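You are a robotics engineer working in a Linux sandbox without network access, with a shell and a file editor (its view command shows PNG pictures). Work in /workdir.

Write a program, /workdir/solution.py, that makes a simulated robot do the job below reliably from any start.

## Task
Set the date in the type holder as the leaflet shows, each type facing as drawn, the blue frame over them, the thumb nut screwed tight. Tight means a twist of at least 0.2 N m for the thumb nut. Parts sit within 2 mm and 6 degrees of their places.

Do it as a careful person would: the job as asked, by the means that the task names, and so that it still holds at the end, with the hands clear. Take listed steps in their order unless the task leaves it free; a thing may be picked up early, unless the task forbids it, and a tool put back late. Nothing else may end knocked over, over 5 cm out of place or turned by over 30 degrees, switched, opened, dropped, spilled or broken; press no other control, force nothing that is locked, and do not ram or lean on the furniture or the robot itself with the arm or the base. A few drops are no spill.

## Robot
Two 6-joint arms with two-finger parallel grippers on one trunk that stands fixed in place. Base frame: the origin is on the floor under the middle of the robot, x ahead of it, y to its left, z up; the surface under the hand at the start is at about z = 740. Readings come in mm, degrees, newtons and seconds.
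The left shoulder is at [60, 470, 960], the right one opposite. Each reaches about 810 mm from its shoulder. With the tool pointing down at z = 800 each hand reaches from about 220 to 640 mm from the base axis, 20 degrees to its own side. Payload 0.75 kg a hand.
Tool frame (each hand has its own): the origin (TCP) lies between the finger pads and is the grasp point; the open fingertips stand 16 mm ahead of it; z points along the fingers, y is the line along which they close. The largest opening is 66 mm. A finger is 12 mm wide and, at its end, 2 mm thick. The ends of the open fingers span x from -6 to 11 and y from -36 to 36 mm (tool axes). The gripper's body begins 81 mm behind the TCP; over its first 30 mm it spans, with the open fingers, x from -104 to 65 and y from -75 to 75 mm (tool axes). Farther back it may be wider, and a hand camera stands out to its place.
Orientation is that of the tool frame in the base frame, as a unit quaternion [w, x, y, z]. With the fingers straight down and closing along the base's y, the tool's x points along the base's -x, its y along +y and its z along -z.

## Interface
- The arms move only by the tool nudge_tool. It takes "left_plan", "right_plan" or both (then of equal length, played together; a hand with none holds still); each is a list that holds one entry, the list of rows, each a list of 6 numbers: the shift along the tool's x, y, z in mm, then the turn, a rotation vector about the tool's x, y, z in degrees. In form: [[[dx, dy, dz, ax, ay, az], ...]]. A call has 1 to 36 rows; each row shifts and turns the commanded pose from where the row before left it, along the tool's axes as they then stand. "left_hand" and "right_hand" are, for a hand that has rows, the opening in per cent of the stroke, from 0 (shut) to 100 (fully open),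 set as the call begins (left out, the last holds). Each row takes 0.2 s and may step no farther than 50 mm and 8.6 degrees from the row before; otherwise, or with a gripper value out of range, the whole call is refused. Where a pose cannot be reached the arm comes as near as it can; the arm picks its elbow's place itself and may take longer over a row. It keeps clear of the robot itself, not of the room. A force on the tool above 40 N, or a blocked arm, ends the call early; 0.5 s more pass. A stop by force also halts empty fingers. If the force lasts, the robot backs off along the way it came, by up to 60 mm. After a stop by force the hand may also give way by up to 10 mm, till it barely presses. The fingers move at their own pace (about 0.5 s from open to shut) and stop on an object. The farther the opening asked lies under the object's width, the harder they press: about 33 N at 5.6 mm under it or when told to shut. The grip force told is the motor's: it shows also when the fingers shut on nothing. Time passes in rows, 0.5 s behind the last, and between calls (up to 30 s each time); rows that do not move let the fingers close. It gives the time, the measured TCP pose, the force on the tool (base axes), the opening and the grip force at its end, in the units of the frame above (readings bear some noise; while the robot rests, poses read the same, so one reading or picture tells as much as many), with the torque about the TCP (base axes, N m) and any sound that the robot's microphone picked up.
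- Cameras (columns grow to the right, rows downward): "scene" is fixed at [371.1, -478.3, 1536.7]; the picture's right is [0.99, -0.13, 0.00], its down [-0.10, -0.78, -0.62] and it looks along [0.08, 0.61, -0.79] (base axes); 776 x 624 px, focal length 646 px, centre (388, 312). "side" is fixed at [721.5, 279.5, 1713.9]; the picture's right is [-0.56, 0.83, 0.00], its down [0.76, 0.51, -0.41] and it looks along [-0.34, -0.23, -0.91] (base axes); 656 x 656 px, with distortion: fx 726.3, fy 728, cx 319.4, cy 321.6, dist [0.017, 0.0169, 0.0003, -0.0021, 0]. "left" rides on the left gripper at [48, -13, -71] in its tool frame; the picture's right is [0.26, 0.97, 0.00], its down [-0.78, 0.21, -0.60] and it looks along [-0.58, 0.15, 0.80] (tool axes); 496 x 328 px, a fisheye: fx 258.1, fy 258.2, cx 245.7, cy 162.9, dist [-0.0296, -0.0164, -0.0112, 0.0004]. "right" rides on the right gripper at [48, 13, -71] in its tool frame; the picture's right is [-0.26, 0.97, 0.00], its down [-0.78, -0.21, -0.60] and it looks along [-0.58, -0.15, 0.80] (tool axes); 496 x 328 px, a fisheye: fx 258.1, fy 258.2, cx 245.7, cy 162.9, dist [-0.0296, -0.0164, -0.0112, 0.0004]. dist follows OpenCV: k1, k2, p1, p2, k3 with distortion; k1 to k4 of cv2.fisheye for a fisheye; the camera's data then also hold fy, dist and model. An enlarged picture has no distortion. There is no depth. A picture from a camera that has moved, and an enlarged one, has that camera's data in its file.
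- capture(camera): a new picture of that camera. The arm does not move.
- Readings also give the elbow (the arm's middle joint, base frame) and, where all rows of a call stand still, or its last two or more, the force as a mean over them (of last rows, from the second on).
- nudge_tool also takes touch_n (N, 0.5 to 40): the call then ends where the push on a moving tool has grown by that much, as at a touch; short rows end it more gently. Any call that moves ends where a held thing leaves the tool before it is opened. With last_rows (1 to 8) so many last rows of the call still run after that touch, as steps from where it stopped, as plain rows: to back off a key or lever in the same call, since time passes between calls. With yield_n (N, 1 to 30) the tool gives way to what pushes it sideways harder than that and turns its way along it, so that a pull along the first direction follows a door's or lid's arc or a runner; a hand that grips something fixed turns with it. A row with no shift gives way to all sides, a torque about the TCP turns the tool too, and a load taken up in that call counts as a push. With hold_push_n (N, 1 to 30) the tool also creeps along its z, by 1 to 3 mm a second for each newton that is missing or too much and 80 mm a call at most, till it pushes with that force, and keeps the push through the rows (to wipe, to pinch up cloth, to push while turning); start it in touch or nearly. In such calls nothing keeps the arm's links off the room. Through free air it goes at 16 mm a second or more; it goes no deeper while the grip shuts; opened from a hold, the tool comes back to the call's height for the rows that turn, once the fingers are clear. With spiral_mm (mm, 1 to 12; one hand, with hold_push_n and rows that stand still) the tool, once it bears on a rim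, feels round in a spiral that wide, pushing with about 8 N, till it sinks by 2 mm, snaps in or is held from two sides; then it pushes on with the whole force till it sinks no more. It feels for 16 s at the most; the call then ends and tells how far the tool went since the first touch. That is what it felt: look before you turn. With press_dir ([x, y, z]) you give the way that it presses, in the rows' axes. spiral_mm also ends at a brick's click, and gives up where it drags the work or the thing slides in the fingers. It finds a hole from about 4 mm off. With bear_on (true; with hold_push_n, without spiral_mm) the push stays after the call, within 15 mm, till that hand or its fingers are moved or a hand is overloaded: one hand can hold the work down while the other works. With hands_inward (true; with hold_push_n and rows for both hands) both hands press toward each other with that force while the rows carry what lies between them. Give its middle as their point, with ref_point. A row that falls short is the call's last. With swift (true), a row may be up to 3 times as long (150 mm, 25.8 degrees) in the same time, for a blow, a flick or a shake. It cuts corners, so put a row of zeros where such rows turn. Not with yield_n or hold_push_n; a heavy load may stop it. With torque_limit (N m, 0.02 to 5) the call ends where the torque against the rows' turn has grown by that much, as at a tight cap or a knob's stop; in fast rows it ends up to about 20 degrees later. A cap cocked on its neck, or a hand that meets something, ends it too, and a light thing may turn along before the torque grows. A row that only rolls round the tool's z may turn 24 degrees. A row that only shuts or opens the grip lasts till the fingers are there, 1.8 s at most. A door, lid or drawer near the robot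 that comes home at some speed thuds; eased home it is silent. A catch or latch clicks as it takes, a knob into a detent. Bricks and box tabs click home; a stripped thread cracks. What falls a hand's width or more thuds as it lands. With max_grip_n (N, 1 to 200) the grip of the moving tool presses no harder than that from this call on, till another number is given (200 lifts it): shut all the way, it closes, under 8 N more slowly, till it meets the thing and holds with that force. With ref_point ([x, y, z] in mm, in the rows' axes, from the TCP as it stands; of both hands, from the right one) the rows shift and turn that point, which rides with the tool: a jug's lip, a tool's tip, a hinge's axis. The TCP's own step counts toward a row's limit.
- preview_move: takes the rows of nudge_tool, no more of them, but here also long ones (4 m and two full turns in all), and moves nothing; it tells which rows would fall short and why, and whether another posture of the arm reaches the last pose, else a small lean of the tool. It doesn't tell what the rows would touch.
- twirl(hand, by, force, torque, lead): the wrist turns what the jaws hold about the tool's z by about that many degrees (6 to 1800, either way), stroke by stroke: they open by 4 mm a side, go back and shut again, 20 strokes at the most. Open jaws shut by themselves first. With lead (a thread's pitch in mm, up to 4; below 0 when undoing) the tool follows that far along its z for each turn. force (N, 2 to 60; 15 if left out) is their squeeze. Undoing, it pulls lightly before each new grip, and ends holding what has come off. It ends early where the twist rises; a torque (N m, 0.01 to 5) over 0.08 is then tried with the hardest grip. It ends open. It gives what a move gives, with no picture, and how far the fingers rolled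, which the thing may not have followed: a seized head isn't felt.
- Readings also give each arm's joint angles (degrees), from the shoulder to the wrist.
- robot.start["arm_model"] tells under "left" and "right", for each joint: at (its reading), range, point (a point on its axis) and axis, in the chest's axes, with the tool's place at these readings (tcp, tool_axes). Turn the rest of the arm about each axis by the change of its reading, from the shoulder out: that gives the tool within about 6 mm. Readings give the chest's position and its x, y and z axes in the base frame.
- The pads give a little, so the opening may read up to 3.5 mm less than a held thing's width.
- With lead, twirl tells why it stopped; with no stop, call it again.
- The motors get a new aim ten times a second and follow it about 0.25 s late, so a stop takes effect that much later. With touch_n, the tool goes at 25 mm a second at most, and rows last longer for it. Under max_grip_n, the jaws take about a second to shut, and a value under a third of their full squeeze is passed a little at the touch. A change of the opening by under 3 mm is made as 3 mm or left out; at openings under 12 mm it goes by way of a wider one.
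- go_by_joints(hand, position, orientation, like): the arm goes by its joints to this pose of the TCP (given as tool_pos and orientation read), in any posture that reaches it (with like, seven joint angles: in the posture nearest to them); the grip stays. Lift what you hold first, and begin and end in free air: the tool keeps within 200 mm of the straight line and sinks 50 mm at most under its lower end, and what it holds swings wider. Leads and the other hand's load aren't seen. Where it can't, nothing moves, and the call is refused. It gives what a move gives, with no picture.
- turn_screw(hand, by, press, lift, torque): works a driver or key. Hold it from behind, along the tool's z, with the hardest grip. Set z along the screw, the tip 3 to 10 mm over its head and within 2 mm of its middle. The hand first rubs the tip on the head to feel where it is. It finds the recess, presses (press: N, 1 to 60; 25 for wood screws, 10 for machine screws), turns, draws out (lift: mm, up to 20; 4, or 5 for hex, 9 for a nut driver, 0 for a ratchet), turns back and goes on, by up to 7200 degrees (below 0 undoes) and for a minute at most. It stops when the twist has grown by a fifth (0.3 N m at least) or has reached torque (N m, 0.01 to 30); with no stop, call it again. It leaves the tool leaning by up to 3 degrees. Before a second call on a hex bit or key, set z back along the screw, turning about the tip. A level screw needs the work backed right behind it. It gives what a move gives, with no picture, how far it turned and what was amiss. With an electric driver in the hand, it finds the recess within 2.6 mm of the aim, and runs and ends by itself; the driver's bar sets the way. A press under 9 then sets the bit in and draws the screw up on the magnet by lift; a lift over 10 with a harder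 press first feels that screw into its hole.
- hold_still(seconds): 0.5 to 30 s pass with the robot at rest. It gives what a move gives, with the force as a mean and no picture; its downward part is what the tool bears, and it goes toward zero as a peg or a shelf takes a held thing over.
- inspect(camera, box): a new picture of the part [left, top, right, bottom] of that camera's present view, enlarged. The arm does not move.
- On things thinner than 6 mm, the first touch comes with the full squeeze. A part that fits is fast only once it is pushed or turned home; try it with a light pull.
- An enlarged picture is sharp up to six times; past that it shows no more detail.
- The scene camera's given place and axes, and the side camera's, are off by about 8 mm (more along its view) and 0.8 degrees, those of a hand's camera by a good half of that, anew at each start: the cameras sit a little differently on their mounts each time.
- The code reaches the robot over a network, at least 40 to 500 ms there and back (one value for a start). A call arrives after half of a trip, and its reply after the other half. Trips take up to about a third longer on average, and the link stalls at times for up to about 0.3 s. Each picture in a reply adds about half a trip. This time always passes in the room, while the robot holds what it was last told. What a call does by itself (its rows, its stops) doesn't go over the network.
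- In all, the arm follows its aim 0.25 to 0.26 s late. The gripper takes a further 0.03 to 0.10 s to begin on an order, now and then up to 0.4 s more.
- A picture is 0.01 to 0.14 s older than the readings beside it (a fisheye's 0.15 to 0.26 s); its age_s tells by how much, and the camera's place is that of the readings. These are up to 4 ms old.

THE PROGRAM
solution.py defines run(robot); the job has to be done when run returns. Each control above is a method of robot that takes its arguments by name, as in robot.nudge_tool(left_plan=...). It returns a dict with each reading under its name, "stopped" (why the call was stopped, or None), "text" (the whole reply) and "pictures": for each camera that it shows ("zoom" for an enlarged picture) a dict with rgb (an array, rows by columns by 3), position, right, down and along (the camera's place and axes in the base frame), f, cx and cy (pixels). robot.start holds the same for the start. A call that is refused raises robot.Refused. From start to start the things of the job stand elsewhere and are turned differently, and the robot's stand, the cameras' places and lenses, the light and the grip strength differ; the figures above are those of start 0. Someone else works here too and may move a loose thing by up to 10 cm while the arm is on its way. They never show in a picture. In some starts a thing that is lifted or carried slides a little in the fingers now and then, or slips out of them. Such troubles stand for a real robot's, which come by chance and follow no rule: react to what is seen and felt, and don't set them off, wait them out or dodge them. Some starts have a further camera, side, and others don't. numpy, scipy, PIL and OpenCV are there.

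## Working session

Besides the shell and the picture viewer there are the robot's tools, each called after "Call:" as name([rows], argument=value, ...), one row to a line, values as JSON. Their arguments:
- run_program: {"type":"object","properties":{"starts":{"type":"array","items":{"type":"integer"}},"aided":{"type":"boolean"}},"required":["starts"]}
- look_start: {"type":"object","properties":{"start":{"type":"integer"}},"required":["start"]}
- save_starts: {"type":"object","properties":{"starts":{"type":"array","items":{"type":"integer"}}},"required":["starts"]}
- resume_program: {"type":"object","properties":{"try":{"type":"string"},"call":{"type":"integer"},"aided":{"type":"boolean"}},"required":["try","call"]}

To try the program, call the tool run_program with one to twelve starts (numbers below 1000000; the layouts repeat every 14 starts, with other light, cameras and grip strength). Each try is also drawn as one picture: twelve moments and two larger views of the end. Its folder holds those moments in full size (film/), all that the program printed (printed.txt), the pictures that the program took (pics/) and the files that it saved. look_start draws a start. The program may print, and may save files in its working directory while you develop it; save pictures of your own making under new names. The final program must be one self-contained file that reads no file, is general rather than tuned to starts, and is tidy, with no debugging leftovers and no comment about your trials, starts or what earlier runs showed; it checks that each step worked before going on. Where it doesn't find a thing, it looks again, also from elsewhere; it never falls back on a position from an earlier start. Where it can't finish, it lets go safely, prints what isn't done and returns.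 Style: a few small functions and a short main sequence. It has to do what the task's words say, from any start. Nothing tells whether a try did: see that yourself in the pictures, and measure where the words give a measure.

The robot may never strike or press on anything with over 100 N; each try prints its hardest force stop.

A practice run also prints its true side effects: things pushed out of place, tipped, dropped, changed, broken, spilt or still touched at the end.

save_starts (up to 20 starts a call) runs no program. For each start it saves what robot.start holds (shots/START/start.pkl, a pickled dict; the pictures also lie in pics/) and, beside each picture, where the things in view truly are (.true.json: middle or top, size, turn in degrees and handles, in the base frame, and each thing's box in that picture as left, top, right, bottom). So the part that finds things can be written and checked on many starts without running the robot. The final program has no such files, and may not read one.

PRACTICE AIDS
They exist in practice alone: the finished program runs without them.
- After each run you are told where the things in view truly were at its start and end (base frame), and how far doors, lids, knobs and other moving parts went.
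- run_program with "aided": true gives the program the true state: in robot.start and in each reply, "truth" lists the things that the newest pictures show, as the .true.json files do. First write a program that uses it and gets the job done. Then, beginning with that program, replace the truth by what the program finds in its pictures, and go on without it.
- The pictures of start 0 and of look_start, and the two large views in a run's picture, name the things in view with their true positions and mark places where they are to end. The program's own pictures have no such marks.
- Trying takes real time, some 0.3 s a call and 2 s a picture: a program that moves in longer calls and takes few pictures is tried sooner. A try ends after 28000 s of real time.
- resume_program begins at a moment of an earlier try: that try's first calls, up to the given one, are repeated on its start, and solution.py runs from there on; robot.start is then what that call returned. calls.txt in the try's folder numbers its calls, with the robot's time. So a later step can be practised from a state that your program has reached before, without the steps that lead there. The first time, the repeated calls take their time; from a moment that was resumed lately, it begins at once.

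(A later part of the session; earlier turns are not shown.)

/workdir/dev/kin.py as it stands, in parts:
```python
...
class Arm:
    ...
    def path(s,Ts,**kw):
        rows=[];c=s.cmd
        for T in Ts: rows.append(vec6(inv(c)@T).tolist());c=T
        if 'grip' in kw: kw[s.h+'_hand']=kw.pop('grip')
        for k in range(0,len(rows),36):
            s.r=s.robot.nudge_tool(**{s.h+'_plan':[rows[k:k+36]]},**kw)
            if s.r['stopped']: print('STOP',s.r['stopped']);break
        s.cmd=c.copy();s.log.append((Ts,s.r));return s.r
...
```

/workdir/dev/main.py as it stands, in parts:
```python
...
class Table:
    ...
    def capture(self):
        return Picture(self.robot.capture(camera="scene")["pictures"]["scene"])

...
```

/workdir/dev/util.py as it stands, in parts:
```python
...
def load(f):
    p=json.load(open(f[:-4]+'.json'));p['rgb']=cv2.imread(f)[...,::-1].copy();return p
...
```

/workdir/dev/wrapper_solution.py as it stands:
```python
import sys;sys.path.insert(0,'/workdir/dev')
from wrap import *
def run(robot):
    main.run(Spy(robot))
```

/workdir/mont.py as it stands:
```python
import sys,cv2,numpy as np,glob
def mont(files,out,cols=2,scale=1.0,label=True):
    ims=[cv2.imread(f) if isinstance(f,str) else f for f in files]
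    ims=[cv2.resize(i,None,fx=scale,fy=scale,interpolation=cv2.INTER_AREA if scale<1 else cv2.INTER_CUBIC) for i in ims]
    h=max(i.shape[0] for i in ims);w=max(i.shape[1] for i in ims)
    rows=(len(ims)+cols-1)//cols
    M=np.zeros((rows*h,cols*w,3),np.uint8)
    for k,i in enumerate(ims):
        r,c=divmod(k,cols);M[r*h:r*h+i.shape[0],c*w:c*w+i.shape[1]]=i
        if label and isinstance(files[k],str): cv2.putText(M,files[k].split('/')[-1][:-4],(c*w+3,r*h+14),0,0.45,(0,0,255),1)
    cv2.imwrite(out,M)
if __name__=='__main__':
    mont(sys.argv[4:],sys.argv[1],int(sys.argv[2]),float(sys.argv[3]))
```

View /workdir/runs/049_start152/film.png

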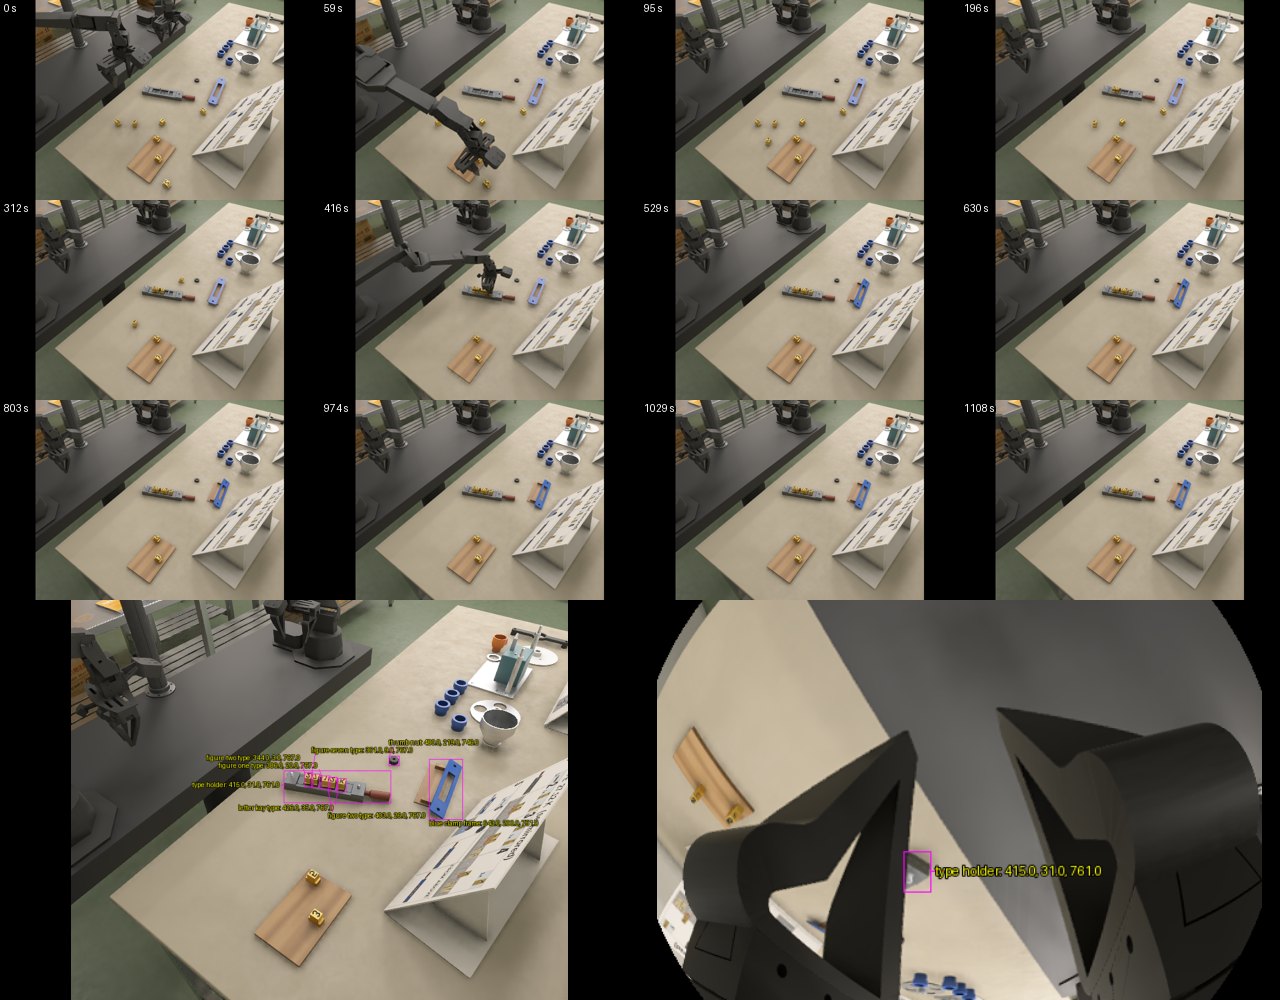

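```bash
cd /workdir/dev; cat p4_survey.py
```

```text
# ---------------------------------------------------------------- finding the things on the table

GRID = np.array([[(x, y, TABLE) for y in range(-480, 481, 10)] for x in range(200, 701, 10)], float)
NEAR = 330.0  # a camera nearer than this sees a part well


def table_colour(view):
    rgb, pixels = view.rgb.astype(np.float32), view.pixels(GRID[8:-8, 8:-8])
    rgb = sample(rgb, pixels)[view.shows(pixels)] if view.shows(pixels).sum() > 50 else rgb.reshape(-1, 3)
    return np.median(rgb[rgb.sum(1) >= np.percentile(rgb.sum(1), 60)], axis=0)


def colours(picture, table):
    """Masks for the colours of the job's things, judged against the table's own. Grey is colder than a shadow."""
    rgb = cv2.GaussianBlur(picture.rgb.astype(np.float32), (0, 0), 0.7)
    red, green, blue = np.moveaxis(np.log((rgb + 8) / (table + 8)), 2, 0)
    a, b = red - green, green - blue
    return {"table": (np.abs(a) < 0.06) & (np.abs(b - 0.02) < 0.09) & (green > -0.55),
            "brass": (b > 0.17) & (b > 2 * a + 0.07) & (a > -0.1) & (green > -1),
            "wood": (a > 0.09) & (a < 0.27) & (b > 0.03) & (b < 2 * a),
            "red": (a > 0.3) & (b < 0.35),
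            "blue": (b < -0.3) & (a < -0.1),
            "grey": (green < np.where(b < -0.06, -0.15, -0.7)) & (np.abs(a) < 0.2) & (np.abs(b + 0.1) < 0.2)}


def silhouette(picture, things, grow):
    """The pixels that the things cover, and those within so many more."""
    mask = np.zeros(picture.rgb.shape[:2], np.uint8)
    for thing in things:
        for solid in thing.shape.solids:
            cv2.fillConvexPoly(mask, cv2.convexHull(picture.pixels(carry(thing.pose, solid)).round().astype(np.int32)), 1)
    return cv2.dilate(mask, np.ones((2 * grow + 1, 2 * grow + 1), np.uint8)) > 0


def patches(picture, mask, across, screens):
    """The patches of a mask that are so many mm across and lie on the open table, with their middles, largest first."""
    solid = cv2.morphologyEx(mask.astype(np.uint8), cv2.MORPH_OPEN, np.ones((3, 3)))
    _, labels, stats, middles = cv2.connectedComponentsWithStats(solid)
    for k in 1 + np.argsort(-stats[1:, 4]):
        point = picture.on_level(middles[k], TABLE + 13)
        size, screened = stats[k, 4] ** 0.5 / picture.scale(point), any(s.hides(point[None], picture.eye)[0] for s in screens)
        if 215 < point[0] < 800 and abs(point[1]) < SIDE + 130 and across[0] < size < across[1] and not screened:
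            yield labels == k, middles[k]


def meeting_point(picture, pixel, supports):
    """Where the line of sight through a pixel comes near one of the supports, or else the table."""
    points = np.linspace(picture.on_level(pixel, TABLE + 55), picture.on_level(pixel, TABLE + 13), 22)
    near = [thing.shape.distance(carry(inv(thing.pose), points)) < 7 for thing in supports]
    return points[np.any([*near, np.arange(22) == 21], axis=0).argmax()]


def attitudes(yaws, tilts=(np.eye(4),)):
    return [turn(z=yaw) @ tilt for yaw in yaws for tilt in tilts]


class Kind(NamedTuple):
    """How a kind of thing is found."""
    shape: Shape
    colour: str
    across: tuple  # the least and the most that its patch of that colour measures
    anchor: tuple  # the point of the shape at the patch's middle
    ways: list  # the ways in which it may lie, the usual ones first


FALLEN = [turn(**{axis: angle}) for axis in "xy" for angle in (25, 45, 65, 90, 105, 180, -25, -45, -65, -90, -105)]
PROPPED = [turn(x=x) @ turn(y=y) for x in (0, 20, -20, 40, -40) for y in (0, 9, -9) if x or y]
FLAT = attitudes(range(0, 180, 2))
KINDS = [Kind(HOLDER, "red", (15, 45), (-140, 0, 13), [attitudes(range(0, 360, 2))]),
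         Kind(FRAME, "blue", (35, 110), (0, 0, 0), [FLAT, attitudes(range(0, 180, 4), PROPPED)]),
         Kind(BOARD, "wood", (70, 180), (0, 0, 8), [FLAT]),
         Kind(REST, "wood", (60, 125), (0, 0, 8), [FLAT]),
         Kind(TYPE, "brass", (13, 60), (0, 0, 14), [attitudes(range(0, 180, 8)), attitudes(range(0, 180, 12), FALLEN)]),
         Kind(NUT, "grey", (12, 34), (0, 0, 7), [attitudes((0, 10, 20)), attitudes(range(0, 360, 15), FALLEN[:4])])]


def examine(picture, mask, kind, point, blockers):
    """The thing of that kind near a point in an enlarged picture, if there is one. It should fill its patch of colour."""
    mm, merit, best = picture.scale(point), 0.6, None
    for ways in kind.ways:
        poses = shift(*point) @ np.array(ways) @ shift(*-np.array(kind.anchor))
        for pose, found in fits(picture, kind.shape, poses, 22, blockers, 5 + len(ways) // 30):
            glyph, pose = read_glyph(picture, pose, blockers) if kind.shape is TYPE else (None, pose)
            thing = Thing(kind.shape, pose, glyph)
            inner, outer = (silhouette(picture, [thing], int(width * mm)) for width in (1, 7))
            spill = (mask & outer & ~inner).sum() / (inner.sum() + 1)
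            filled = kind.shape is not NUT or (mask & inner).sum() > 0.5 * inner.sum()
            shown = len(outline(picture, kind.shape, pose, blockers)[0]) > 0.4 * len(outline(picture, kind.shape, pose)[0])
            if filled and shown and found > 0.55 and found - spill + 0.3 * bool(glyph) > merit:
                merit, best = found - spill + 0.3 * bool(glyph), thing
        if merit > (0.95 if kind.shape is TYPE else 0.7):
            break
    note("examine", kind.shape, merit, best and best.glyph, picture, best and best.pose, blockers)
    return best


def ground(thing, eye, supports):
    """Squares a thing up with the table and slides it along the line of sight till it rests.

    Tells whether that is about where its size in the picture puts it. From near, the size is the better guide.
    """
    level, way, distance = levelled(thing.pose, thing.middle), unit(thing.middle - eye), norm(thing.middle - eye)
    thing.pose = level if apart(level, thing.pose)[1] < 9 else thing.pose
    drop = (TABLE - carry(thing.pose, thing.shape.points)[:, 2].min()) / min(way[2], -0.05)
    poses = np.array([shift(*way * (drop - back)) @ thing.pose for back in range(80)])
    free = clearance(thing.shape, shift(z=-6.5) @ poses, supports, 0) > -4
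    back = min(np.flatnonzero(np.diff(np.r_[0, free]) > 0), key=lambda back: abs(drop - back), default=0)
    thing.pose = poses[int(np.clip(drop, 0, 79)) if distance < NEAR and abs(drop - back) > 12 else back]
    return abs(drop - back) < 25 + 0.1 * distance


def same(old, new):
    """Whether two findings are of one thing."""
    alike = old.doubted or old.glyph and old.glyph == new.glyph
    return old.shape is new.shape and (new.shape is not TYPE or norm(old.middle - new.middle) < (35 if alike else 14))


class Table:
    """The arms, what is known of the things on the table, and how many of the steps are done."""

    def __init__(self, robot):
        self.robot, self.arms = robot, [Arm(robot, side) for side in SHOULDER]
        self.things, self.done = [], 0
        self.view = None  # the scene camera's picture at the last survey
        self.clues = []  # where that picture has the next part's colour but no part was made out
        self.wary = False  # whether something has gone wrong in this step
        self.nut_top = UP  # which way the nut's top is taken to face, as its two faces look alike

    def all(self, *shapes):
        return [thing for thing in self.things if thing.shape in shapes]

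    def besides(self, thing):
        return [other for other in self.things if other is not thing]

    @property
    def step(self):
        return STEPS[self.done]

    @property
    def holder(self):
        return next(iter(self.all(assembly(self.done))), None)

    @property
    def seated(self):
        return [Thing(step.shape, self.holder.pose @ step.seat) for step in STEPS[:self.done] if self.holder]

    def tick_off(self, part):
        """Counts a step as done. The holder, which now has the part in it, is to be found anew."""
        self.things = [thing for thing in self.besides(part) if thing is not self.holder]
        self.done, self.wary = self.done + 1, False
        for arm in self.arms:
            arm.setbacks.clear()

    def capture(self):
        return Picture(self.robot.capture(camera="scene")["pictures"]["scene"])

    def survey(self):
        """Keeps the things that look the same as before to the scene camera, and finds the others."""
        before, self.view = self.view, self.capture()
        changed = norm(self.view.tone - (before or self.view).tone) > 25
        self.things = [thing for thing in self.things if before and changed[silhouette(self.view, [thing], 1)].sum()
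                       <= 0.03 * silhouette(self.view, [thing], 1).sum()]
        if not self.all(LEAFLET):
            self.find_leaflet()
        self.clues = self.search("scene", self.view)

    def find_leaflet(self):
        places = itertools.product(range(680, 900, 50), range(-250, 251, 50), range(-120, -59, 4))
        poses = [shift(x, y, TABLE) @ turn(z=yaw) for x, y, yaw in places]
        pose, found = fits(self.view, LEAFLET, poses, 40, keep=8, grain=3.5)[0]
        note("examine", LEAFLET, found, None, self.view, pose, [])
        if found > 0.7 and ground(leaflet := Thing(LEAFLET, pose), self.view.eye, []):
            self.things.append(leaflet)

    def search(self, camera, view, fingers=()):
        """Looks closely at each patch of a picture that may be a thing not yet known. Returns the clues that are left."""
        table, clues, bases = table_colour(view), [], (BOARD, REST, FRAME, assembly(self.done))
        masks = colours(view, table)
        for kind in KINDS:
            kind = kind._replace(shape=bases[-1]) if kind.shape is HOLDER else kind
            known = [thing for thing in self.things if not (fingers and thing.doubted)]
            wanted = kind.shape is TYPE or all(thing.shape is not kind.shape for thing in known + self.seated)
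            beneath = bases if kind.shape in (TYPE, FRAME, self.step.shape) else bases[:2] if kind.shape is NUT else ()
            supports = [thing for thing in known if thing.shape in beneath]
            covers = [thing for thing in [*known, *self.seated, *fingers] if thing.shape not in (*beneath, LEAFLET)]
            mask = cv2.morphologyEx(masks[kind.colour].astype(np.uint8), cv2.MORPH_CLOSE, np.ones((3, 3))) > 0
            mask &= ~silhouette(view, fingers if kind.shape is FRAME else covers, 3)
            while wanted and (patch := next(patches(view, mask, kind.across, self.all(LEAFLET)), None)):
                region, point = patch[0], meeting_point(view, patch[1], supports)
                picture = enlarge(self.robot, camera, view, point, norm(kind.shape.corners - kind.anchor).max() + 26)
                unknown = colours(picture, table)[kind.colour] & ~silhouette(picture, covers, 6)
                thing = examine(picture, unknown, kind, point, [*known, *fingers])
                if thing and (region & silhouette(view, [thing], 2)).sum() > 0.25 * region.sum():
                    region = silhouette(view, [thing], 3)
                    if self.admit(thing, view, masks["wood"], supports):
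                        known, covers, wanted = known + [thing], covers + [thing], kind.shape is TYPE
                elif kind.shape is self.step.shape:
                    clues.append(point)
                mask &= ~region
        return clues

    def admit(self, thing, view, wood, supports):
        """Puts a thing that was seen on the list, unless it is known for sure already or can't be there."""
        on_wood = thing.shape is FRAME and thing.pose[2, 2] > 0.98 and wood[silhouette(view, [thing], 8)].mean() > 0.05
        if on_wood and not self.all(REST) and ground(rest := Thing(REST, thing.pose @ shift(z=-16)), view.eye, []):
            self.things.append(rest)
            thing.pose = rest.pose @ shift(z=16)
        elif not ground(thing, view.eye, supports):
            return False
        twins = [old for old in self.things + self.seated if same(old, thing)]
        if not all(old.doubted for old in twins):
            return False
        if thing.shape is NUT and thing.pose[:3, 2] @ self.nut_top < -0.3:
            thing.pose = thing.pose @ about(NUT.middle, turn(x=180))
        unread, askew = thing.shape is TYPE and not thing.glyph, np.abs(thing.pose[2, :3]).max() < 0.999
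        sought = (thing.shape, thing.glyph) == (self.step.shape, self.step.glyph)
        thing.doubted = (unread or askew or sought and self.wary) and norm(thing.middle - view.eye) > NEAR
        self.things = [old for old in self.things if old not in twins] + [thing]
        return True

    def free_spots(self):
        """Places where the scene camera now sees bare table, each with a price for how narrow it is."""
        view = self.capture()
        pixels, mask = view.pixels(GRID), colours(view, table_colour(view))["table"] & ~silhouette(view, self.all(LEAFLET), 3)
        bare = (sample(cv2.blur(mask.astype(np.float32), (5, 5)), pixels) > 0.6) & view.shows(pixels)
        room = 10 * cv2.distanceTransform(np.pad(bare, 1).astype(np.uint8), cv2.DIST_L2, 5)[1:-1, 1:-1]
        spots = np.dstack([GRID[..., :2], 0.5 * np.maximum(65 - room, 0) + 0.2 * np.maximum(330 - GRID[..., 0], 0)])
        return spots[1::2, ::2][((room > 32) & (GRID[..., 0] > 265))[1::2, ::2]]
```

```bash
cd /workdir/runs/049_start152; awk 'NR>=395 && NR<=450' calls.txt | cut -c1-220; cat /workdir/dev/wrap.py
```

```text
395 744.4 s nudge_tool
396 745.6 s go_by_joints
397 747.3 s nudge_tool
398 749.3 s nudge_tool
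399 751.2 s nudge_tool
400 752.2 s go_by_joints
401 754.2 s nudge_tool
402 755.2 s go_by_joints
403 756.7 s nudge_tool
404 758.6 s nudge_tool
405 761.7 s nudge_tool
406 761.8 s inspect
407 763.6 s go_by_joints
408 771.8 s nudge_tool
409 773.4 s go_by_joints
410 779.0 s nudge_tool
411 779.1 s capture
412 779.7 s inspect
413 782.9 s inspect
414 783.8 s inspect
415 784.5 s inspect
416 784.9 s inspect
417 785.4 s inspect
418 787.3 s nudge_tool
419 793.0 s nudge_tool
420 793.0 s inspect
421 802.6 s nudge_tool
422 802.7 s capture
423 804.3 s nudge_tool
424 811.5 s nudge_tool
425 811.5 s capture
426 811.6 s inspect
427 823.3 s nudge_tool
428 826.1 s capture
429 826.8 s inspect
430 830.0 s inspect
431 834.3 s inspect
432 835.0 s inspect
433 835.4 s inspect
434 835.9 s inspect
435 837.7 s nudge_tool
436 844.7 s nudge_tool
437 844.8 s capture
438 844.9 s inspect
439 852.8 s nudge_tool
440 857.8 s nudge_tool
441 865.7 s nudge_tool
442 867.1 s nudge_tool
443 867.2 s inspect
444 872.8 s nudge_tool
445 872.8 s inspect
446 875.1 s nudge_tool
447 876.1 s nudge_tool
448 876.8 s nudge_tool
449 878.2 s nudge_tool
450 878.2 s inspect
"""dev helpers: notes, overlays, truth."""
import main,cv2,numpy as np,time,pickle
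from main import *
np.set_printoptions(precision=1,suppress=True,linewidth=200)
NAMES={id(v):k for k,v in vars(main).items() if isinstance(v,Shape)}
N=[0];LOG=open('log.txt','w');ROBOT=[None]
def draw(P,sh,T,bl=(),im=None):
    im=P.rgb[...,::-1].copy() if im is None else im
    for u in outline(P,sh,T,bl)[1]: cv2.circle(im,tuple((u*16).astype(int)),14,(0,0,255),-1,cv2.LINE_AA,4)
    return im
def fmt(a):
    if isinstance(a,Shape): return NAMES.get(id(a),'shape')
    if isinstance(a,(float,np.floating)): return f'{a:.2f}'
    if isinstance(a,tuple): return '('+' '.join(map(fmt,a))+')'
    return str(a)
def note(*a):
    if a[0] in('sight','load'):
        tag,sh,found,arm,P,T,bl=a[:7];N[0]+=1
        d=[] if len(a)<8 else ['moved',np.r_[Thing(sh,T).middle-Thing(sh,a[7]).middle,as_vector(T@inv(a[7]))[3:]]]
        cv2.imwrite(f'o{N[0]:03d}_{tag}.jpg',draw(P,sh,T,bl))
        a=(tag,N[0],arm.side,sh,found,'gap',arm.gap,'in tool',as_vector(inv(arm.pose)@T)[:3],*d)
    if a[0]=='examine':
        tag,sh,found,g,P,T,bl=a;N[0]+=1
        cv2.imwrite(f'o{N[0]:03d}_{tag}.jpg',draw(P,sh,T,bl) if T is not None else P.rgb[...,::-1])
        a=(tag,N[0],sh,found,g,None if T is None else as_vector(T))
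    print(f'[{ROBOT[0].n}]' if ROBOT[0] else '',*map(fmt,a),file=LOG,flush=True)
main.note=note
class Spy:
    def __init__(s,r): s.r=r;s.start=r.start;s.Refused=r.Refused;s.n=0;s.last=r.start;ROBOT[0]=s
    def __getattr__(s,k):
        def f(**kw):
            s.last=getattr(s.r,k)(**kw);s.n+=1
            odd=[l for l in s.last['text'].split('\n') if l and not l.startswith(('left_','right_','chest','time_s','left joints allow','right joints allow','stops so far'))]
            if odd and k not in('capture','inspect'): print(f'[{s.n}] REPLY',k,' | '.join(odd)[:300],file=LOG,flush=True)
            return s.last
        return f
GL=dict(one='1',two='2',three='3',five='5',seven='7',kay='K')
def things_of(truth):
    out=[]
    for t in (truth['things'] if isinstance(truth,dict) else truth):
        n=t['name'];W=shift(*t['centre'][:2],t['foot_top_z'][0])@turn(z=t['yaw'])
        if n=='type holder': out.append(Thing(HOLDER,W@shift(32.5)))
        elif n.endswith(' type'): out.append(Thing(TYPE,W,GL[n.split()[1]]))
        elif n=='thumb nut': out.append(Thing(NUT,W))
        elif n=='blue clamp frame': out.append(Thing(FRAME,W))
        elif n=='frame rest': out.append(Thing(REST,W))
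        elif n=='type board': out.append(Thing(BOARD,W))
    return out
def true_spots(things):
    g=np.array([(x,y) for x in range(270,620,15) for y in range(-400,401,15)],float)
    P=np.c_[g,np.full(len(g),TABLE+3)]
    room=np.min([t.shape.distance(carry(inv(t.pose),P)) for t in things],axis=0)
    return np.c_[g,0.5*np.maximum(60-room,0)+0.2*np.maximum(330-g[:,0],0)][room>28]
_follow=Arm.follow
def follow(s,path,learn=True,**o):
    q0=s.q;d=s.drift.copy();_follow(s,path,learn,**o)
    with open('follow.txt','a') as f: print(ROBOT[0].n,int(s.side=='left'),int(learn),len(path),*np.r_[q0,path[-1],path[-1] if s.aim is None else joints(s.side,s.aim),s.q,d].round(3),file=f)
Arm.follow=follow

def resumed(robot,s):
    st=dict(robot.start);p=pickle.load(open(f'/workdir/shots/{s}/start.pkl','rb'));st['pictures']=p['pictures'];now=dict(st)
    robot.start=p;A={k:Arm(robot,k) for k in SHOULDER}
    for a in A.values(): a.reply=now
    return A
def park(a,things):
    a.twist=np.eye(4);a.offset=np.zeros(3)
    a.travel(tool_pose(a.side,np.array([80 if a.side=='right' else -80,-30,135,0,75,0.])),things)

def compare(found,true):
    """errors of found things against the truth"""
    out=[];left=list(found)
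    for t in true:
        c=[f for f in left if f.shape is t.shape or (t.shape is HOLDER and f.shape.radius>130 and f.shape is not LEAFLET)]
        f=min(c,key=lambda f:norm(f.middle-t.middle),default=None)
        name=t.glyph or fmt(t.shape)
        if f is None or norm(f.middle-t.middle)>50: out.append(name+':MISSING');continue
        left.remove(f);tw=list(t.shape.twins)+([turn(z=180)] if t.shape in(BOARD,REST) else [])
        ang=min(apart(f.pose@w,t.pose)[1] for w in tw)
        out.append(f"{name}{'' if f.glyph==t.glyph else '='+str(f.glyph)}:{norm((f.middle-t.middle)[:2]):.0f}/{(f.middle-t.middle)[2]:.0f}/{ang:.0f}")
    return ' '.join(out+[f'EXTRA {fmt(f.shape)}{f.glyph}{f.middle}' for f in left if f.shape is not LEAFLET])

import hashlib
REC=[None]
def sid(sh):
    if id(sh) in NAMES: return NAMES[id(sh)]
    for d in range(8):
        if assembly(d) is sh: return ('assembly',d)
    for g in range(70):
        if finger_shape(g) is sh: return ('finger_shape',g)
def unsid(n): return getattr(main,n) if isinstance(n,str) else getattr(main,n[0])(n[1])
def record(kind,P,sh,T,span,bl,res):
    REC[0]=REC[0] or open('rec.pkl','wb')
    pickle.dump(dict(kind=kind,n=ROBOT[0].n,o=N[0]+1,h=hashlib.md5(np.ascontiguousarray(P.rgb).tobytes()).hexdigest(),cam=P.pose,shape=sid(sh),pose=T,span=span,bl=[(sid(b.shape),b.pose) for b in bl],res=res),REC[0]);REC[0].flush()
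_locate=main.locate;DEPTH=[0]
def locate_rec(P,sh,T,span,bl,trust=FREE):
    DEPTH[0]+=1
    try: res=_locate(P,sh,T,span,bl,trust)
    finally: DEPTH[0]-=1
    if ROBOT[0] and not DEPTH[0]: record('locate',P,sh,T,span,bl,res)
    return res
main.locate=locate_rec
_find_load=main.find_load
def find_load_rec(arm,P):
    if ROBOT[0]: record('load',P,arm.load.shape,arm.pose@arm.load.pose,0,[arm.fingers],None)
    before=arm.load.pose;res=_find_load(arm,P);d=as_vector(arm.load.pose@inv(before));d[:3]=carry(arm.load.pose,[arm.load.shape.middle])[0]-carry(before,[arm.load.shape.middle])[0]
    if norm(d[:3])>2.5 or norm(d[3:])>3.5: note('SLID',d)
    return res
main.find_load=find_load_rec
_tick=Table.tick_off
def tick(s,part): _tick(s,part);note('DONE',s.done)
Table.tick_off=tick
```

```bash
cd /workdir/runs/049_start148; grep -n -i "left the tool\|stopped" calls.txt | cut -c1-200 | head; head -c 600 calls.txt
```

```text
1 1.8 s nudge_tool
2 2.2 s inspect
3 3.6 s go_by_joints
4 7.7 s nudge_tool
5 9.5 s nudge_tool
6 9.9 s inspect
7 11.3 s go_by_joints
8 15.6 s nudge_tool
9 15.9 s capture
10 17.2 s inspect
11 19.7 s inspect
12 21.0 s inspect
13 21.9 s inspect
14 22.7 s inspect
15 23.5 s inspect
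16 24.5 s inspect
17 25.3 s inspect
18 26.2 s inspect
19 27.1 s inspect
20 28.1 s inspect
21 30.3 s nudge_tool
22 36.8 s nudge_tool
23 37.2 s inspect
24 46.8 s nudge_tool
25 47.2 s capture
26 49.3 s nudge_tool
27 55.1 s nudge_tool
28 55.4 s inspect
29 64.5 s nudge_tool
30 64.8 s capture
31 66.0 s capture
32 69.6 s nudge_t
```

```bash
cd /workdir; cp solution.py v_final_049.py; cp dev/wrapper_solution.py solution.py; cd runs/049_start152; awk '$2>455 && $2<545' calls.txt | tr '\n' ';'
```

```text
280 455.6 s nudge_tool;281 456.4 s nudge_tool;282 457.2 s nudge_tool;283 458.7 s nudge_tool;284 458.8 s inspect;285 459.9 s nudge_tool;286 460.7 s nudge_tool;287 461.4 s nudge_tool;288 462.2 s nudge_tool;289 463.0 s nudge_tool;290 464.9 s nudge_tool;291 465.7 s go_by_joints;292 466.5 s nudge_tool;293 468.2 s nudge_tool;294 470.0 s nudge_tool;295 471.6 s nudge_tool;296 479.4 s nudge_tool;297 480.6 s nudge_tool;298 480.6 s capture;299 481.2 s inspect;300 483.9 s inspect;301 487.8 s inspect;302 488.4 s inspect;303 488.7 s inspect;304 489.1 s inspect;305 491.1 s nudge_tool;306 496.5 s nudge_tool;307 496.6 s inspect;308 505.7 s nudge_tool;309 505.8 s capture;310 507.4 s nudge_tool;311 514.5 s nudge_tool;312 514.6 s capture;313 514.7 s inspect;314 526.0 s nudge_tool;315 529.2 s capture;316 529.8 s inspect;317 533.3 s inspect;318 537.8 s inspect;319 538.6 s inspect;320 540.2 s inspect;321 540.6 s inspect;322 542.4 s nudge_tool;
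```

Call:
run_program(starts=[152,148])

```text
start 152: the program ran to its end; ended at 973 s after 563 calls; force stops 0; side effects: none; picture: runs/050_start152/film.png
truly, at the start (base frame, mm): type holder middle [415.0, 31.0, 761.0], turned -158.0 degrees; figure one type middle [493.0, -136.0, 755.0], turned -7.0 degrees; letter kay type middle [396.0, -214.0, 755.0], turned -149.0 degrees; figure two type middle [664.0, -353.0, 755.0], turned 86.0 degrees; figure seven type middle [329.0, -255.0, 755.0], turned -103.0 degrees; figure two type middle [615.0, 28.0, 755.0], turned -117.0 degrees; blue clamp frame middle [611.0, 197.0, 758.0], turned -81.0 degrees; thumb nut middle [480.0, 219.0, 746.0], turned 110.0 degrees; figure five type middle [526.0, -226.0, 763.0], turned -90.0 degrees; figure three type middle [584.0, -295.0, 763.0], turned -90.0 degrees; type board middle [555.0, -295.0, 744.0], turned -90.0 degrees; frame rest middle [611.0, 197.0, 748.0], turned -81.0 degrees
truly, at the end (base frame, mm): type holder middle [412.0, 38.0, 761.0], turned -164.0 degrees; figure one type middle [381.0, 29.0, 767.0], turned -164.0 degrees; letter kay type middle [424.0, 41.0, 767.0], turned -164.0 degrees; figure two type middle [338.0, 17.0, 767.0], turned -164.0 degrees; figure seven type middle [356.0, 22.0, 767.0], turned -164.0 degrees; figure two type middle [400.0, 34.0, 767.0], turned -164.0 degrees; blue clamp frame middle [380.0, 29.0, 768.0], turned -164.0 degrees; thumb nut middle [296.0, 5.0, 776.0], turned -115.0 degrees
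Setback: the hand did not come to rest over the holder.
The date is set, the frame is on and the nut is tight.

start 148: the program ran to its end; ended at 1359 s after 616 calls; force stops 0; side effects: none; picture: runs/050_start148/film.png
truly, at the start (base frame, mm): type holder middle [396.0, 105.0, 761.0], turned 49.0 degrees; figure one type middle [381.0, -76.0, 755.0], turned -99.0 degrees; letter kay type middle [594.0, -41.0, 755.0], turned 102.0 degrees; figure two type middle [306.0, -313.0, 755.0], turned 60.0 degrees; figure seven type middle [626.0, -163.0, 755.0], turned 73.0 degrees; figure two type middle [332.0, -100.0, 755.0], turned 51.0 degrees; blue clamp frame middle [504.0, 365.0, 758.0], turned -79.0 degrees; thumb nut middle [598.0, 171.0, 746.0], turned -5.0 degrees; figure five type middle [476.0, -176.0, 763.0], turned -90.0 degrees; frame rest middle [504.0, 365.0, 748.0], turned -79.0 degrees; type board middle [505.0, -245.0, 744.0], turned -90.0 degrees; figure three type middle [534.0, -245.0, 763.0], turned -90.0 degrees; blue dosing cup middle [515.0, 520.0, 758.0], turned -90.0 degrees; blue dosing cup middle [440.0, 565.0, 758.0], turned -90.0 degrees; steel hopper middle [625.0, 500.0, 786.0], turned -90.0 degrees
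truly, at the end (base frame, mm): type holder middle [387.0, 112.0, 761.0], turned 57.0 degrees; figure one type middle [404.0, 138.0, 767.0], turned 58.0 degrees; letter kay type middle [381.0, 102.0, 767.0], turned 57.0 degrees; figure two type middle [429.0, 176.0, 767.0], turned 57.0 degrees; figure seven type middle [419.0, 161.0, 767.0], turned 57.0 degrees; figure two type middle [395.0, 123.0, 767.0], turned 57.0 degrees; blue clamp frame middle [406.0, 139.0, 768.0], turned -123.0 degrees; thumb nut middle [453.0, 213.0, 776.0], turned 25.0 degrees; figure five type middle [476.0, -176.0, 763.0], turned -90.0 degrees
Setback: a part is not where it was.
Setback: the right arm was stopped: stopped in row 6 (right hand): the held thing left the tool; the commanded pose is now the measured one.
The date is set, the frame is on and the nut is tight.
```

```bash
cd /workdir/runs/049_start152; ls pics | grep png | awk -F_ '$1>=262 && $1<=300' | tr '\n' ' '; awk '$1>=262 && $1<=282' calls.txt | tr '\n' ';'
```

```text
264_zoom.png 267_scene.png 268_zoom.png 271_zoom.png 273_zoom.png 277_zoom.png 283_zoom.png 287_zoom.png 290_zoom.png 262 418.6 s nudge_tool;263 420.4 s nudge_tool;264 420.4 s inspect;265 422.5 s nudge_tool;266 427.9 s nudge_tool;267 427.9 s capture;268 428.1 s inspect;269 436.9 s nudge_tool;270 444.9 s nudge_tool;271 445.9 s nudge_tool;272 445.9 s inspect;273 449.2 s nudge_tool;274 449.3 s inspect;275 451.4 s nudge_tool;276 452.4 s nudge_tool;277 453.3 s nudge_tool;278 454.1 s nudge_tool;279 454.9 s nudge_tool;280 455.6 s nudge_tool;281 456.4 s nudge_tool;282 457.2 s nudge_tool;
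```

```bash
cd /workdir/runs/049_start152; cat pics/273_zoom.json | head -c 600; echo; ls pics/*.png | awk -F'[/_]' '$2>=250 && $2<=345' | tr '\n' ' '; echo; grep -n "capture\|inspect" calls.txt | awk -F: '$1>250 && $1<330' | tr '\n' ';'
```

```text
{"position": [337.5, -237.6, 861.7], "right": [-0.2639, 0.9612, 0.0805], "down": [0.6989, 0.133, 0.7028], "along": [0.6648, 0.2417, -0.7068], "f": 812.9, "cx": 252.6, "cy": 485.3, "age_s": 0.24}
pics/257_zoom.png pics/264_zoom.png pics/267_scene.png pics/268_zoom.png pics/271_zoom.png pics/273_zoom.png pics/277_zoom.png pics/283_zoom.png pics/287_zoom.png pics/290_zoom.png pics/302_zoom.png pics/305_scene.png pics/306_zoom.png pics/310_zoom.png pics/312_zoom.png pics/323_zoom.png pics/338_scene.png pics/339_zoom.png pics/340_zoom.png pics/341_zoom.png pics/342_zoom.png pics/343_zoom.png pics/344_zoom.png 
253:253 407.2 s inspect;264:264 420.4 s inspect;267:267 427.9 s capture;268:268 428.1 s inspect;272:272 445.9 s inspect;274:274 449.3 s inspect;284:284 458.8 s inspect;298:298 480.6 s capture;299:299 481.2 s inspect;300:300 483.9 s inspect;301:301 487.8 s inspect;302:302 488.4 s inspect;303:303 488.7 s inspect;304:304 489.1 s inspect;307:307 496.6 s inspect;309:309 505.8 s capture;312:312 514.6 s capture;313:313 514.7 s inspect;315:315 529.2 s capture;316:316 529.8 s inspect;317:317 533.3 s inspect;318:318 537.8 s inspect;319:319 538.6 s inspect;320:320 540.2 s inspect;321:321 540.6 s inspect;324:324 549.5 s capture;325:325 549.6 s inspect;326:326 550.4 s inspect;
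```

```bash
cd /workdir; cat > picmap.py <<'E'
import sys,glob,os,json
d=sys.argv[1];a,b=int(sys.argv[2]),int(sys.argv[3])
pics=sorted([p for p in glob.glob(d+'/pics/*.png') if not os.path.basename(p).startswith('000')],key=lambda p:int(os.path.basename(p).split('_')[0]))
calls=[l.split() for l in open(d+'/calls.txt') if 'capture' in l or 'inspect' in l]
print(len(pics),len(calls))
for c,p in zip(calls,pics):
    if a<=int(c[0])<=b: print(c[0],c[1],p,json.load(open(p[:-3]+'json')).get('position'))
E
python3 picmap.py runs/049_start152 260 330; ls runs/049_start152/pics | tail -3; tail -2 runs/049_start152/calls.txt
```

```text
234 234
264 420.4 runs/049_start152/pics/302_zoom.png [366.3, 17.3, 875.6]
267 427.9 runs/049_start152/pics/305_scene.png [808.2, -595.6, 1491.1]
268 428.1 runs/049_start152/pics/306_zoom.png [808.2, -595.6, 1491.1]
272 445.9 runs/049_start152/pics/310_zoom.png [619.6, 193.1, 905.9]
274 449.3 runs/049_start152/pics/312_zoom.png [629.7, 176.4, 878.2]
284 458.8 runs/049_start152/pics/323_zoom.png [629.4, 169.9, 858.7]
298 480.6 runs/049_start152/pics/338_scene.png [808.2, -595.6, 1491.1]
299 481.2 runs/049_start152/pics/339_zoom.png [808.2, -595.6, 1491.1]
300 483.9 runs/049_start152/pics/340_zoom.png [808.2, -595.6, 1491.1]
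301 487.8 runs/049_start152/pics/341_zoom.png [808.2, -595.6, 1491.1]
302 488.4 runs/049_start152/pics/342_zoom.png [808.2, -595.6, 1491.1]
303 488.7 runs/049_start152/pics/343_zoom.png [808.2, -595.6, 1491.1]
304 489.1 runs/049_start152/pics/344_zoom.png [808.2, -595.6, 1491.1]
307 496.6 runs/049_start152/pics/347_zoom.png [327.9, -26.9, 940.3]
309 505.8 runs/049_start152/pics/349_scene.png [808.2, -595.6, 1491.1]
312 514.6 runs/049_start152/pics/352_left.png [635.5, 216.6, 944.7]
313 514.7 runs/049_start152/pics/353_zoom.png [635.5, 216.6, 944.7]
315 529.2 runs/049_start152/pics/355_scene.png [808.2, -595.6, 1491.1]
316 529.8 runs/049_start152/pics/356_zoom.png [808.2, -595.6, 1491.1]
317 533.3 runs/049_start152/pics/357_zoom.png [808.2, -595.6, 1491.1]
318 537.8 runs/049_start152/pics/358_zoom.png [808.2, -595.6, 1491.1]
319 538.6 runs/049_start152/pics/359_zoom.png [808.2, -595.6, 1491.1]
320 540.2 runs/049_start152/pics/360_zoom.png [808.2, -595.6, 1491.1]
321 540.6 runs/049_start152/pics/361_zoom.png [808.2, -595.6, 1491.1]
324 549.5 runs/049_start152/pics/364_left.png [635.2, 217.9, 948.2]
325 549.6 runs/049_start152/pics/365_zoom.png [635.2, 217.9, 948.2]
326 550.4 runs/049_start152/pics/366_zoom.png [635.5, 218.3, 948.2]
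330 570.6 runs/049_start152/pics/371_zoom.png [585.1, 270.0, 899.2]
594_left.png
595_zoom.json
595_zoom.png
551 1097.7 s inspect
552 1107.9 s nudge_tool
```

```bash
cd /workdir; P=runs/049_start152/pics; python3 mont.py v/a.png 3 0.8 $P/310_zoom.png $P/312_zoom.png $P/323_zoom.png $P/339_zoom.png $P/353_zoom.png $P/371_zoom.png
```

```text
(no output)
```

View /workdir/v/a.png

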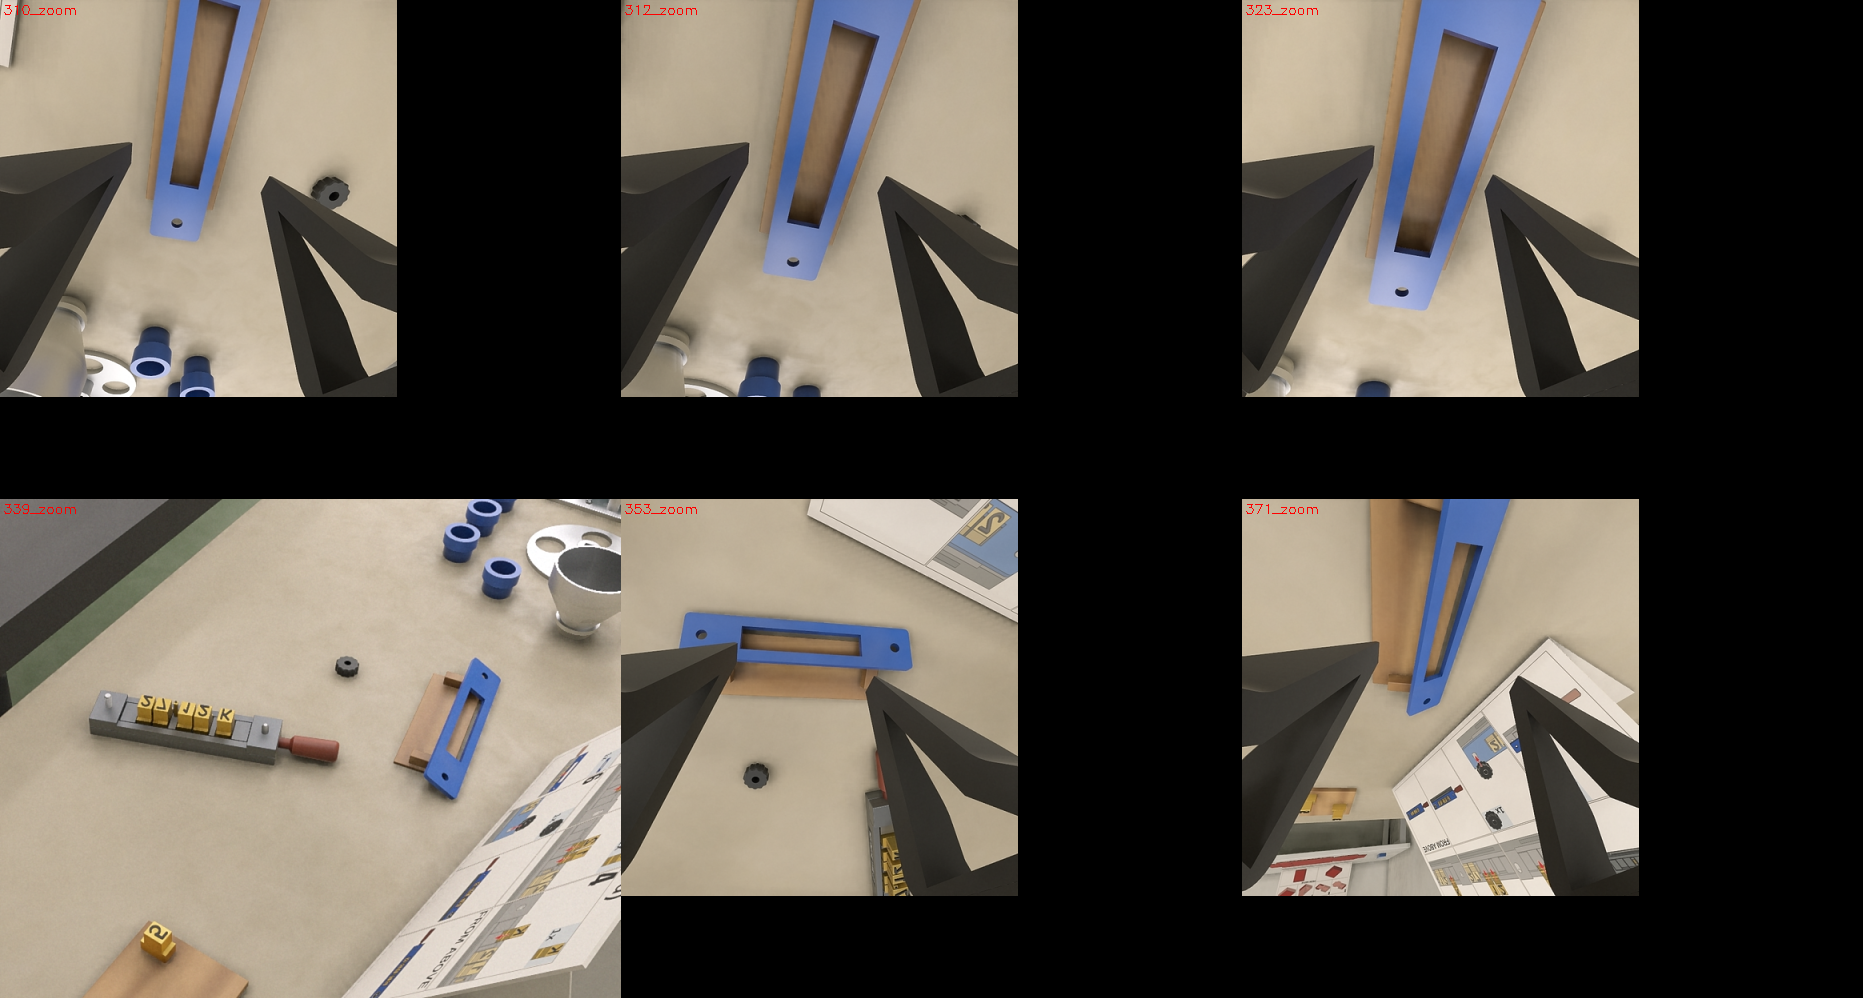

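```bash
cd /workdir; cat > solution.py <<'E'
import sys;sys.path.insert(0,'/workdir/dev')
from wrap import *
def run(robot):
    s=robot.start
    for k in ('left_tool_pos','left_orientation','left_finger_gap','left_grip_force','left_contact_force','left_joint angles'): print(k,s[k])
    r=robot.capture(camera='left');cv2.imwrite('a.png',r['pictures']['left']['rgb'][...,::-1])
    r=robot.nudge_tool(left_plan=[[[0.0]*6]*5],left_hand=0.0)
    print(r['text'])
    r=robot.capture(camera='left');cv2.imwrite('b.png',r['pictures']['left']['rgb'][...,::-1])
    print([t for t in r['truth']['things'] if 'frame' in t['name']] if isinstance(r['truth'],dict) else [t for t in r['truth'] if 'frame' in t['name']])
E
grep "MOVE\|grip" runs/050_start152/log.txt | tail -12
```

```text
[245] MOVE 2 fit TYPE 1 [ 508.2 -154.   754.5] right 29.78 10.00 19.30 [-1.1  0.  12.   0.   0.   0. ]
[259] grip 19.00 19.30 [ 0.4 -0.6 -0.7  0.1  0.1 -0. ]
[281] MOVE 3 set_down TYPE 2 [630.3   9.5 754.5] left 72.65 40.00 15.40 [430. 140. 740.   0.   0. 180.]
[296] grip 15.30 15.40 [ 0.5  0.1 -0.6 -0.5  0.4 -0.1]
[310] MOVE 3 fit TYPE 2 [434.1 138.6 754.5] left 19.05 0.00 19.30 [-19.6   0.   12.    0.    0.    0. ]
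[323] grip 19.00 19.30 [-0.3 -0.2  0.2  0.2  0.1  0.4]
[348] MOVE 4 fit TYPE K [ 411.9 -230.9  754.5] right 59.65 20.00 19.30 [-44.6   0.   12.    0.    0.    0. ]
[359] grip 19.00 19.30 [ 0.   0.7  1.   0.2 -0.  -0.3]
[379] MOVE 5 fit FRAME None [623.3 190.2 742.5] left 75.13 10.00 41.40 [  0.   0.  25.   0.   0. 180.]
[393] grip 41.10 41.40 [ 0.3  0.7 -0.4 -0.   0.1  0. ]
[424] MOVE 6 fit NUT None [497.7 195.3 746. ] left 22.26 0.00 27 [ 88.    0.   37.7   0.    0.  -30. ]
[439] grip 25.80 27 [-0.1  0.7 -0.8 -0.3 -0.1  0. ]
```

Call:
resume_program(try="049_start152", call=289, aided=true)

```text
start 152: the program ran to its end; ended at 465 s after 3 calls; force stops 0; side effects: date frame is still touched; picture: runs/051_start152/film.png
truly, at the start (base frame, mm): type holder middle [415.0, 31.0, 761.0], turned -158.0 degrees; figure one type middle [493.0, -136.0, 755.0], turned -7.0 degrees; letter kay type middle [396.0, -214.0, 755.0], turned -149.0 degrees; figure two type middle [664.0, -353.0, 755.0], turned 86.0 degrees; figure seven type middle [329.0, -255.0, 755.0], turned -103.0 degrees; figure two type middle [615.0, 28.0, 755.0], turned -117.0 degrees; blue clamp frame middle [611.0, 197.0, 758.0], turned -81.0 degrees; thumb nut middle [480.0, 219.0, 746.0], turned 110.0 degrees; figure five type middle [526.0, -226.0, 763.0], turned -90.0 degrees; figure three type middle [584.0, -295.0, 763.0], turned -90.0 degrees; type board middle [555.0, -295.0, 744.0], turned -90.0 degrees; frame rest middle [611.0, 197.0, 748.0], turned -81.0 degrees
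truly, at the end (base frame, mm): type holder middle [415.0, 31.0, 761.0], turned -158.0 degrees; figure one type middle [386.0, 20.0, 767.0], turned -158.0 degrees; letter kay type middle [426.0, 35.0, 767.0], turned -158.0 degrees; figure two type middle [344.0, 3.0, 767.0], turned -158.0 degrees; figure seven type middle [361.0, 9.0, 767.0], turned -158.0 degrees; figure two type middle [403.0, 26.0, 767.0], turned -158.0 degrees; blue clamp frame middle [631.0, 200.0, 758.0], turned -81.0 degrees; thumb nut middle [480.0, 219.0, 746.0], turned 110.0 degrees; frame rest middle [611.0, 197.0, 748.0], turned -81.0 degrees; steel hopper middle [675.0, 450.0, 786.0], turned -90.0 degrees; blue dosing cup middle [565.0, 470.0, 758.0], turned -90.0 degrees; date type leaflet middle [803.0, -2.0, 873.0], turned -97.0 degrees; blue dosing cup middle [490.0, 515.0, 758.0], turned -90.0 degrees; cup wheel middle [635.0, 605.0, 751.0], turned -90.0 degrees; blue dosing cup middle [490.0, 590.0, 758.0], turned -90.0 degrees; figure five type middle [526.0, -226.0, 763.0], turned -90.0 degrees
left_tool_pos [614.1, 201.0, 775.7]
left_orientation [0.053, 0.764, -0.638, 0.077]
left_finger_gap 56.1
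left_grip_force 0.1
left_contact_force [17.5, -7.6, -3.7]
left_joint angles [23.2, 65.5, 0.0, 35.7, 8.9, 72.2, 121.1]
time_s: 465.0
left_tool_pos: [614.0, 201.2, 776.3]
left_orientation: [0.052, 0.764, -0.638, 0.08]
left_contact_force: [15.8, -6.5, -0.6]
left_mean force: [16.45, -6.69, -0.99]
left_ft_torque: [0.03, 0.09, 0.01]
left_finger_gap: 8.8
left_grip_force: 28.9
left_joint angles: [23.2, 65.0, 0.0, 36.7, 8.9, 71.4, 121.1]
left_elbow: [332.9, 352.9, 1033.1]
right_tool_pos: [92.7, -281.4, 975.9]
right_orientation: [0.007, -0.646, 0.763, 0.004]
right_contact_force: [0.6, 1.4, -0.9]
right_mean force: [0.29, 1.09, -0.24]
right_ft_torque: [0.02, -0.03, -0.03]
right_finger_gap: 28.2
right_grip_force: 0.2
right_joint angles: [80.3, -30.9, 0.0, 134.8, -0.2, 75.2, -0.2]
right_elbow: [42.9, -570.9, 1247.9]
left joints allow a turn about the tool's z of: [290.0, -50.0]
chest position: [-0.1, 0.0, 960.0]
chest axes: [[1.0, 0.0, 0.0], [0.0, 1.0, 0.0], [0.0, 0.0, 1.0]]
[{'name': 'blue clamp frame', 'centre': [631.0, 200.0, 758.0], 'size': [208.0, 42.0, 5.0], 'yaw': -81.0, 'tilt': 9, 'foot_top_z': [752.0, 763.0]}, {'name': 'frame rest', 'centre': [611.0, 197.0, 748.0], 'size': [160.0, 60.0, 16.0], 'yaw': -81.0, 'tilt': 0, 'foot_top_z': [740.0, 756.0]}]
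```

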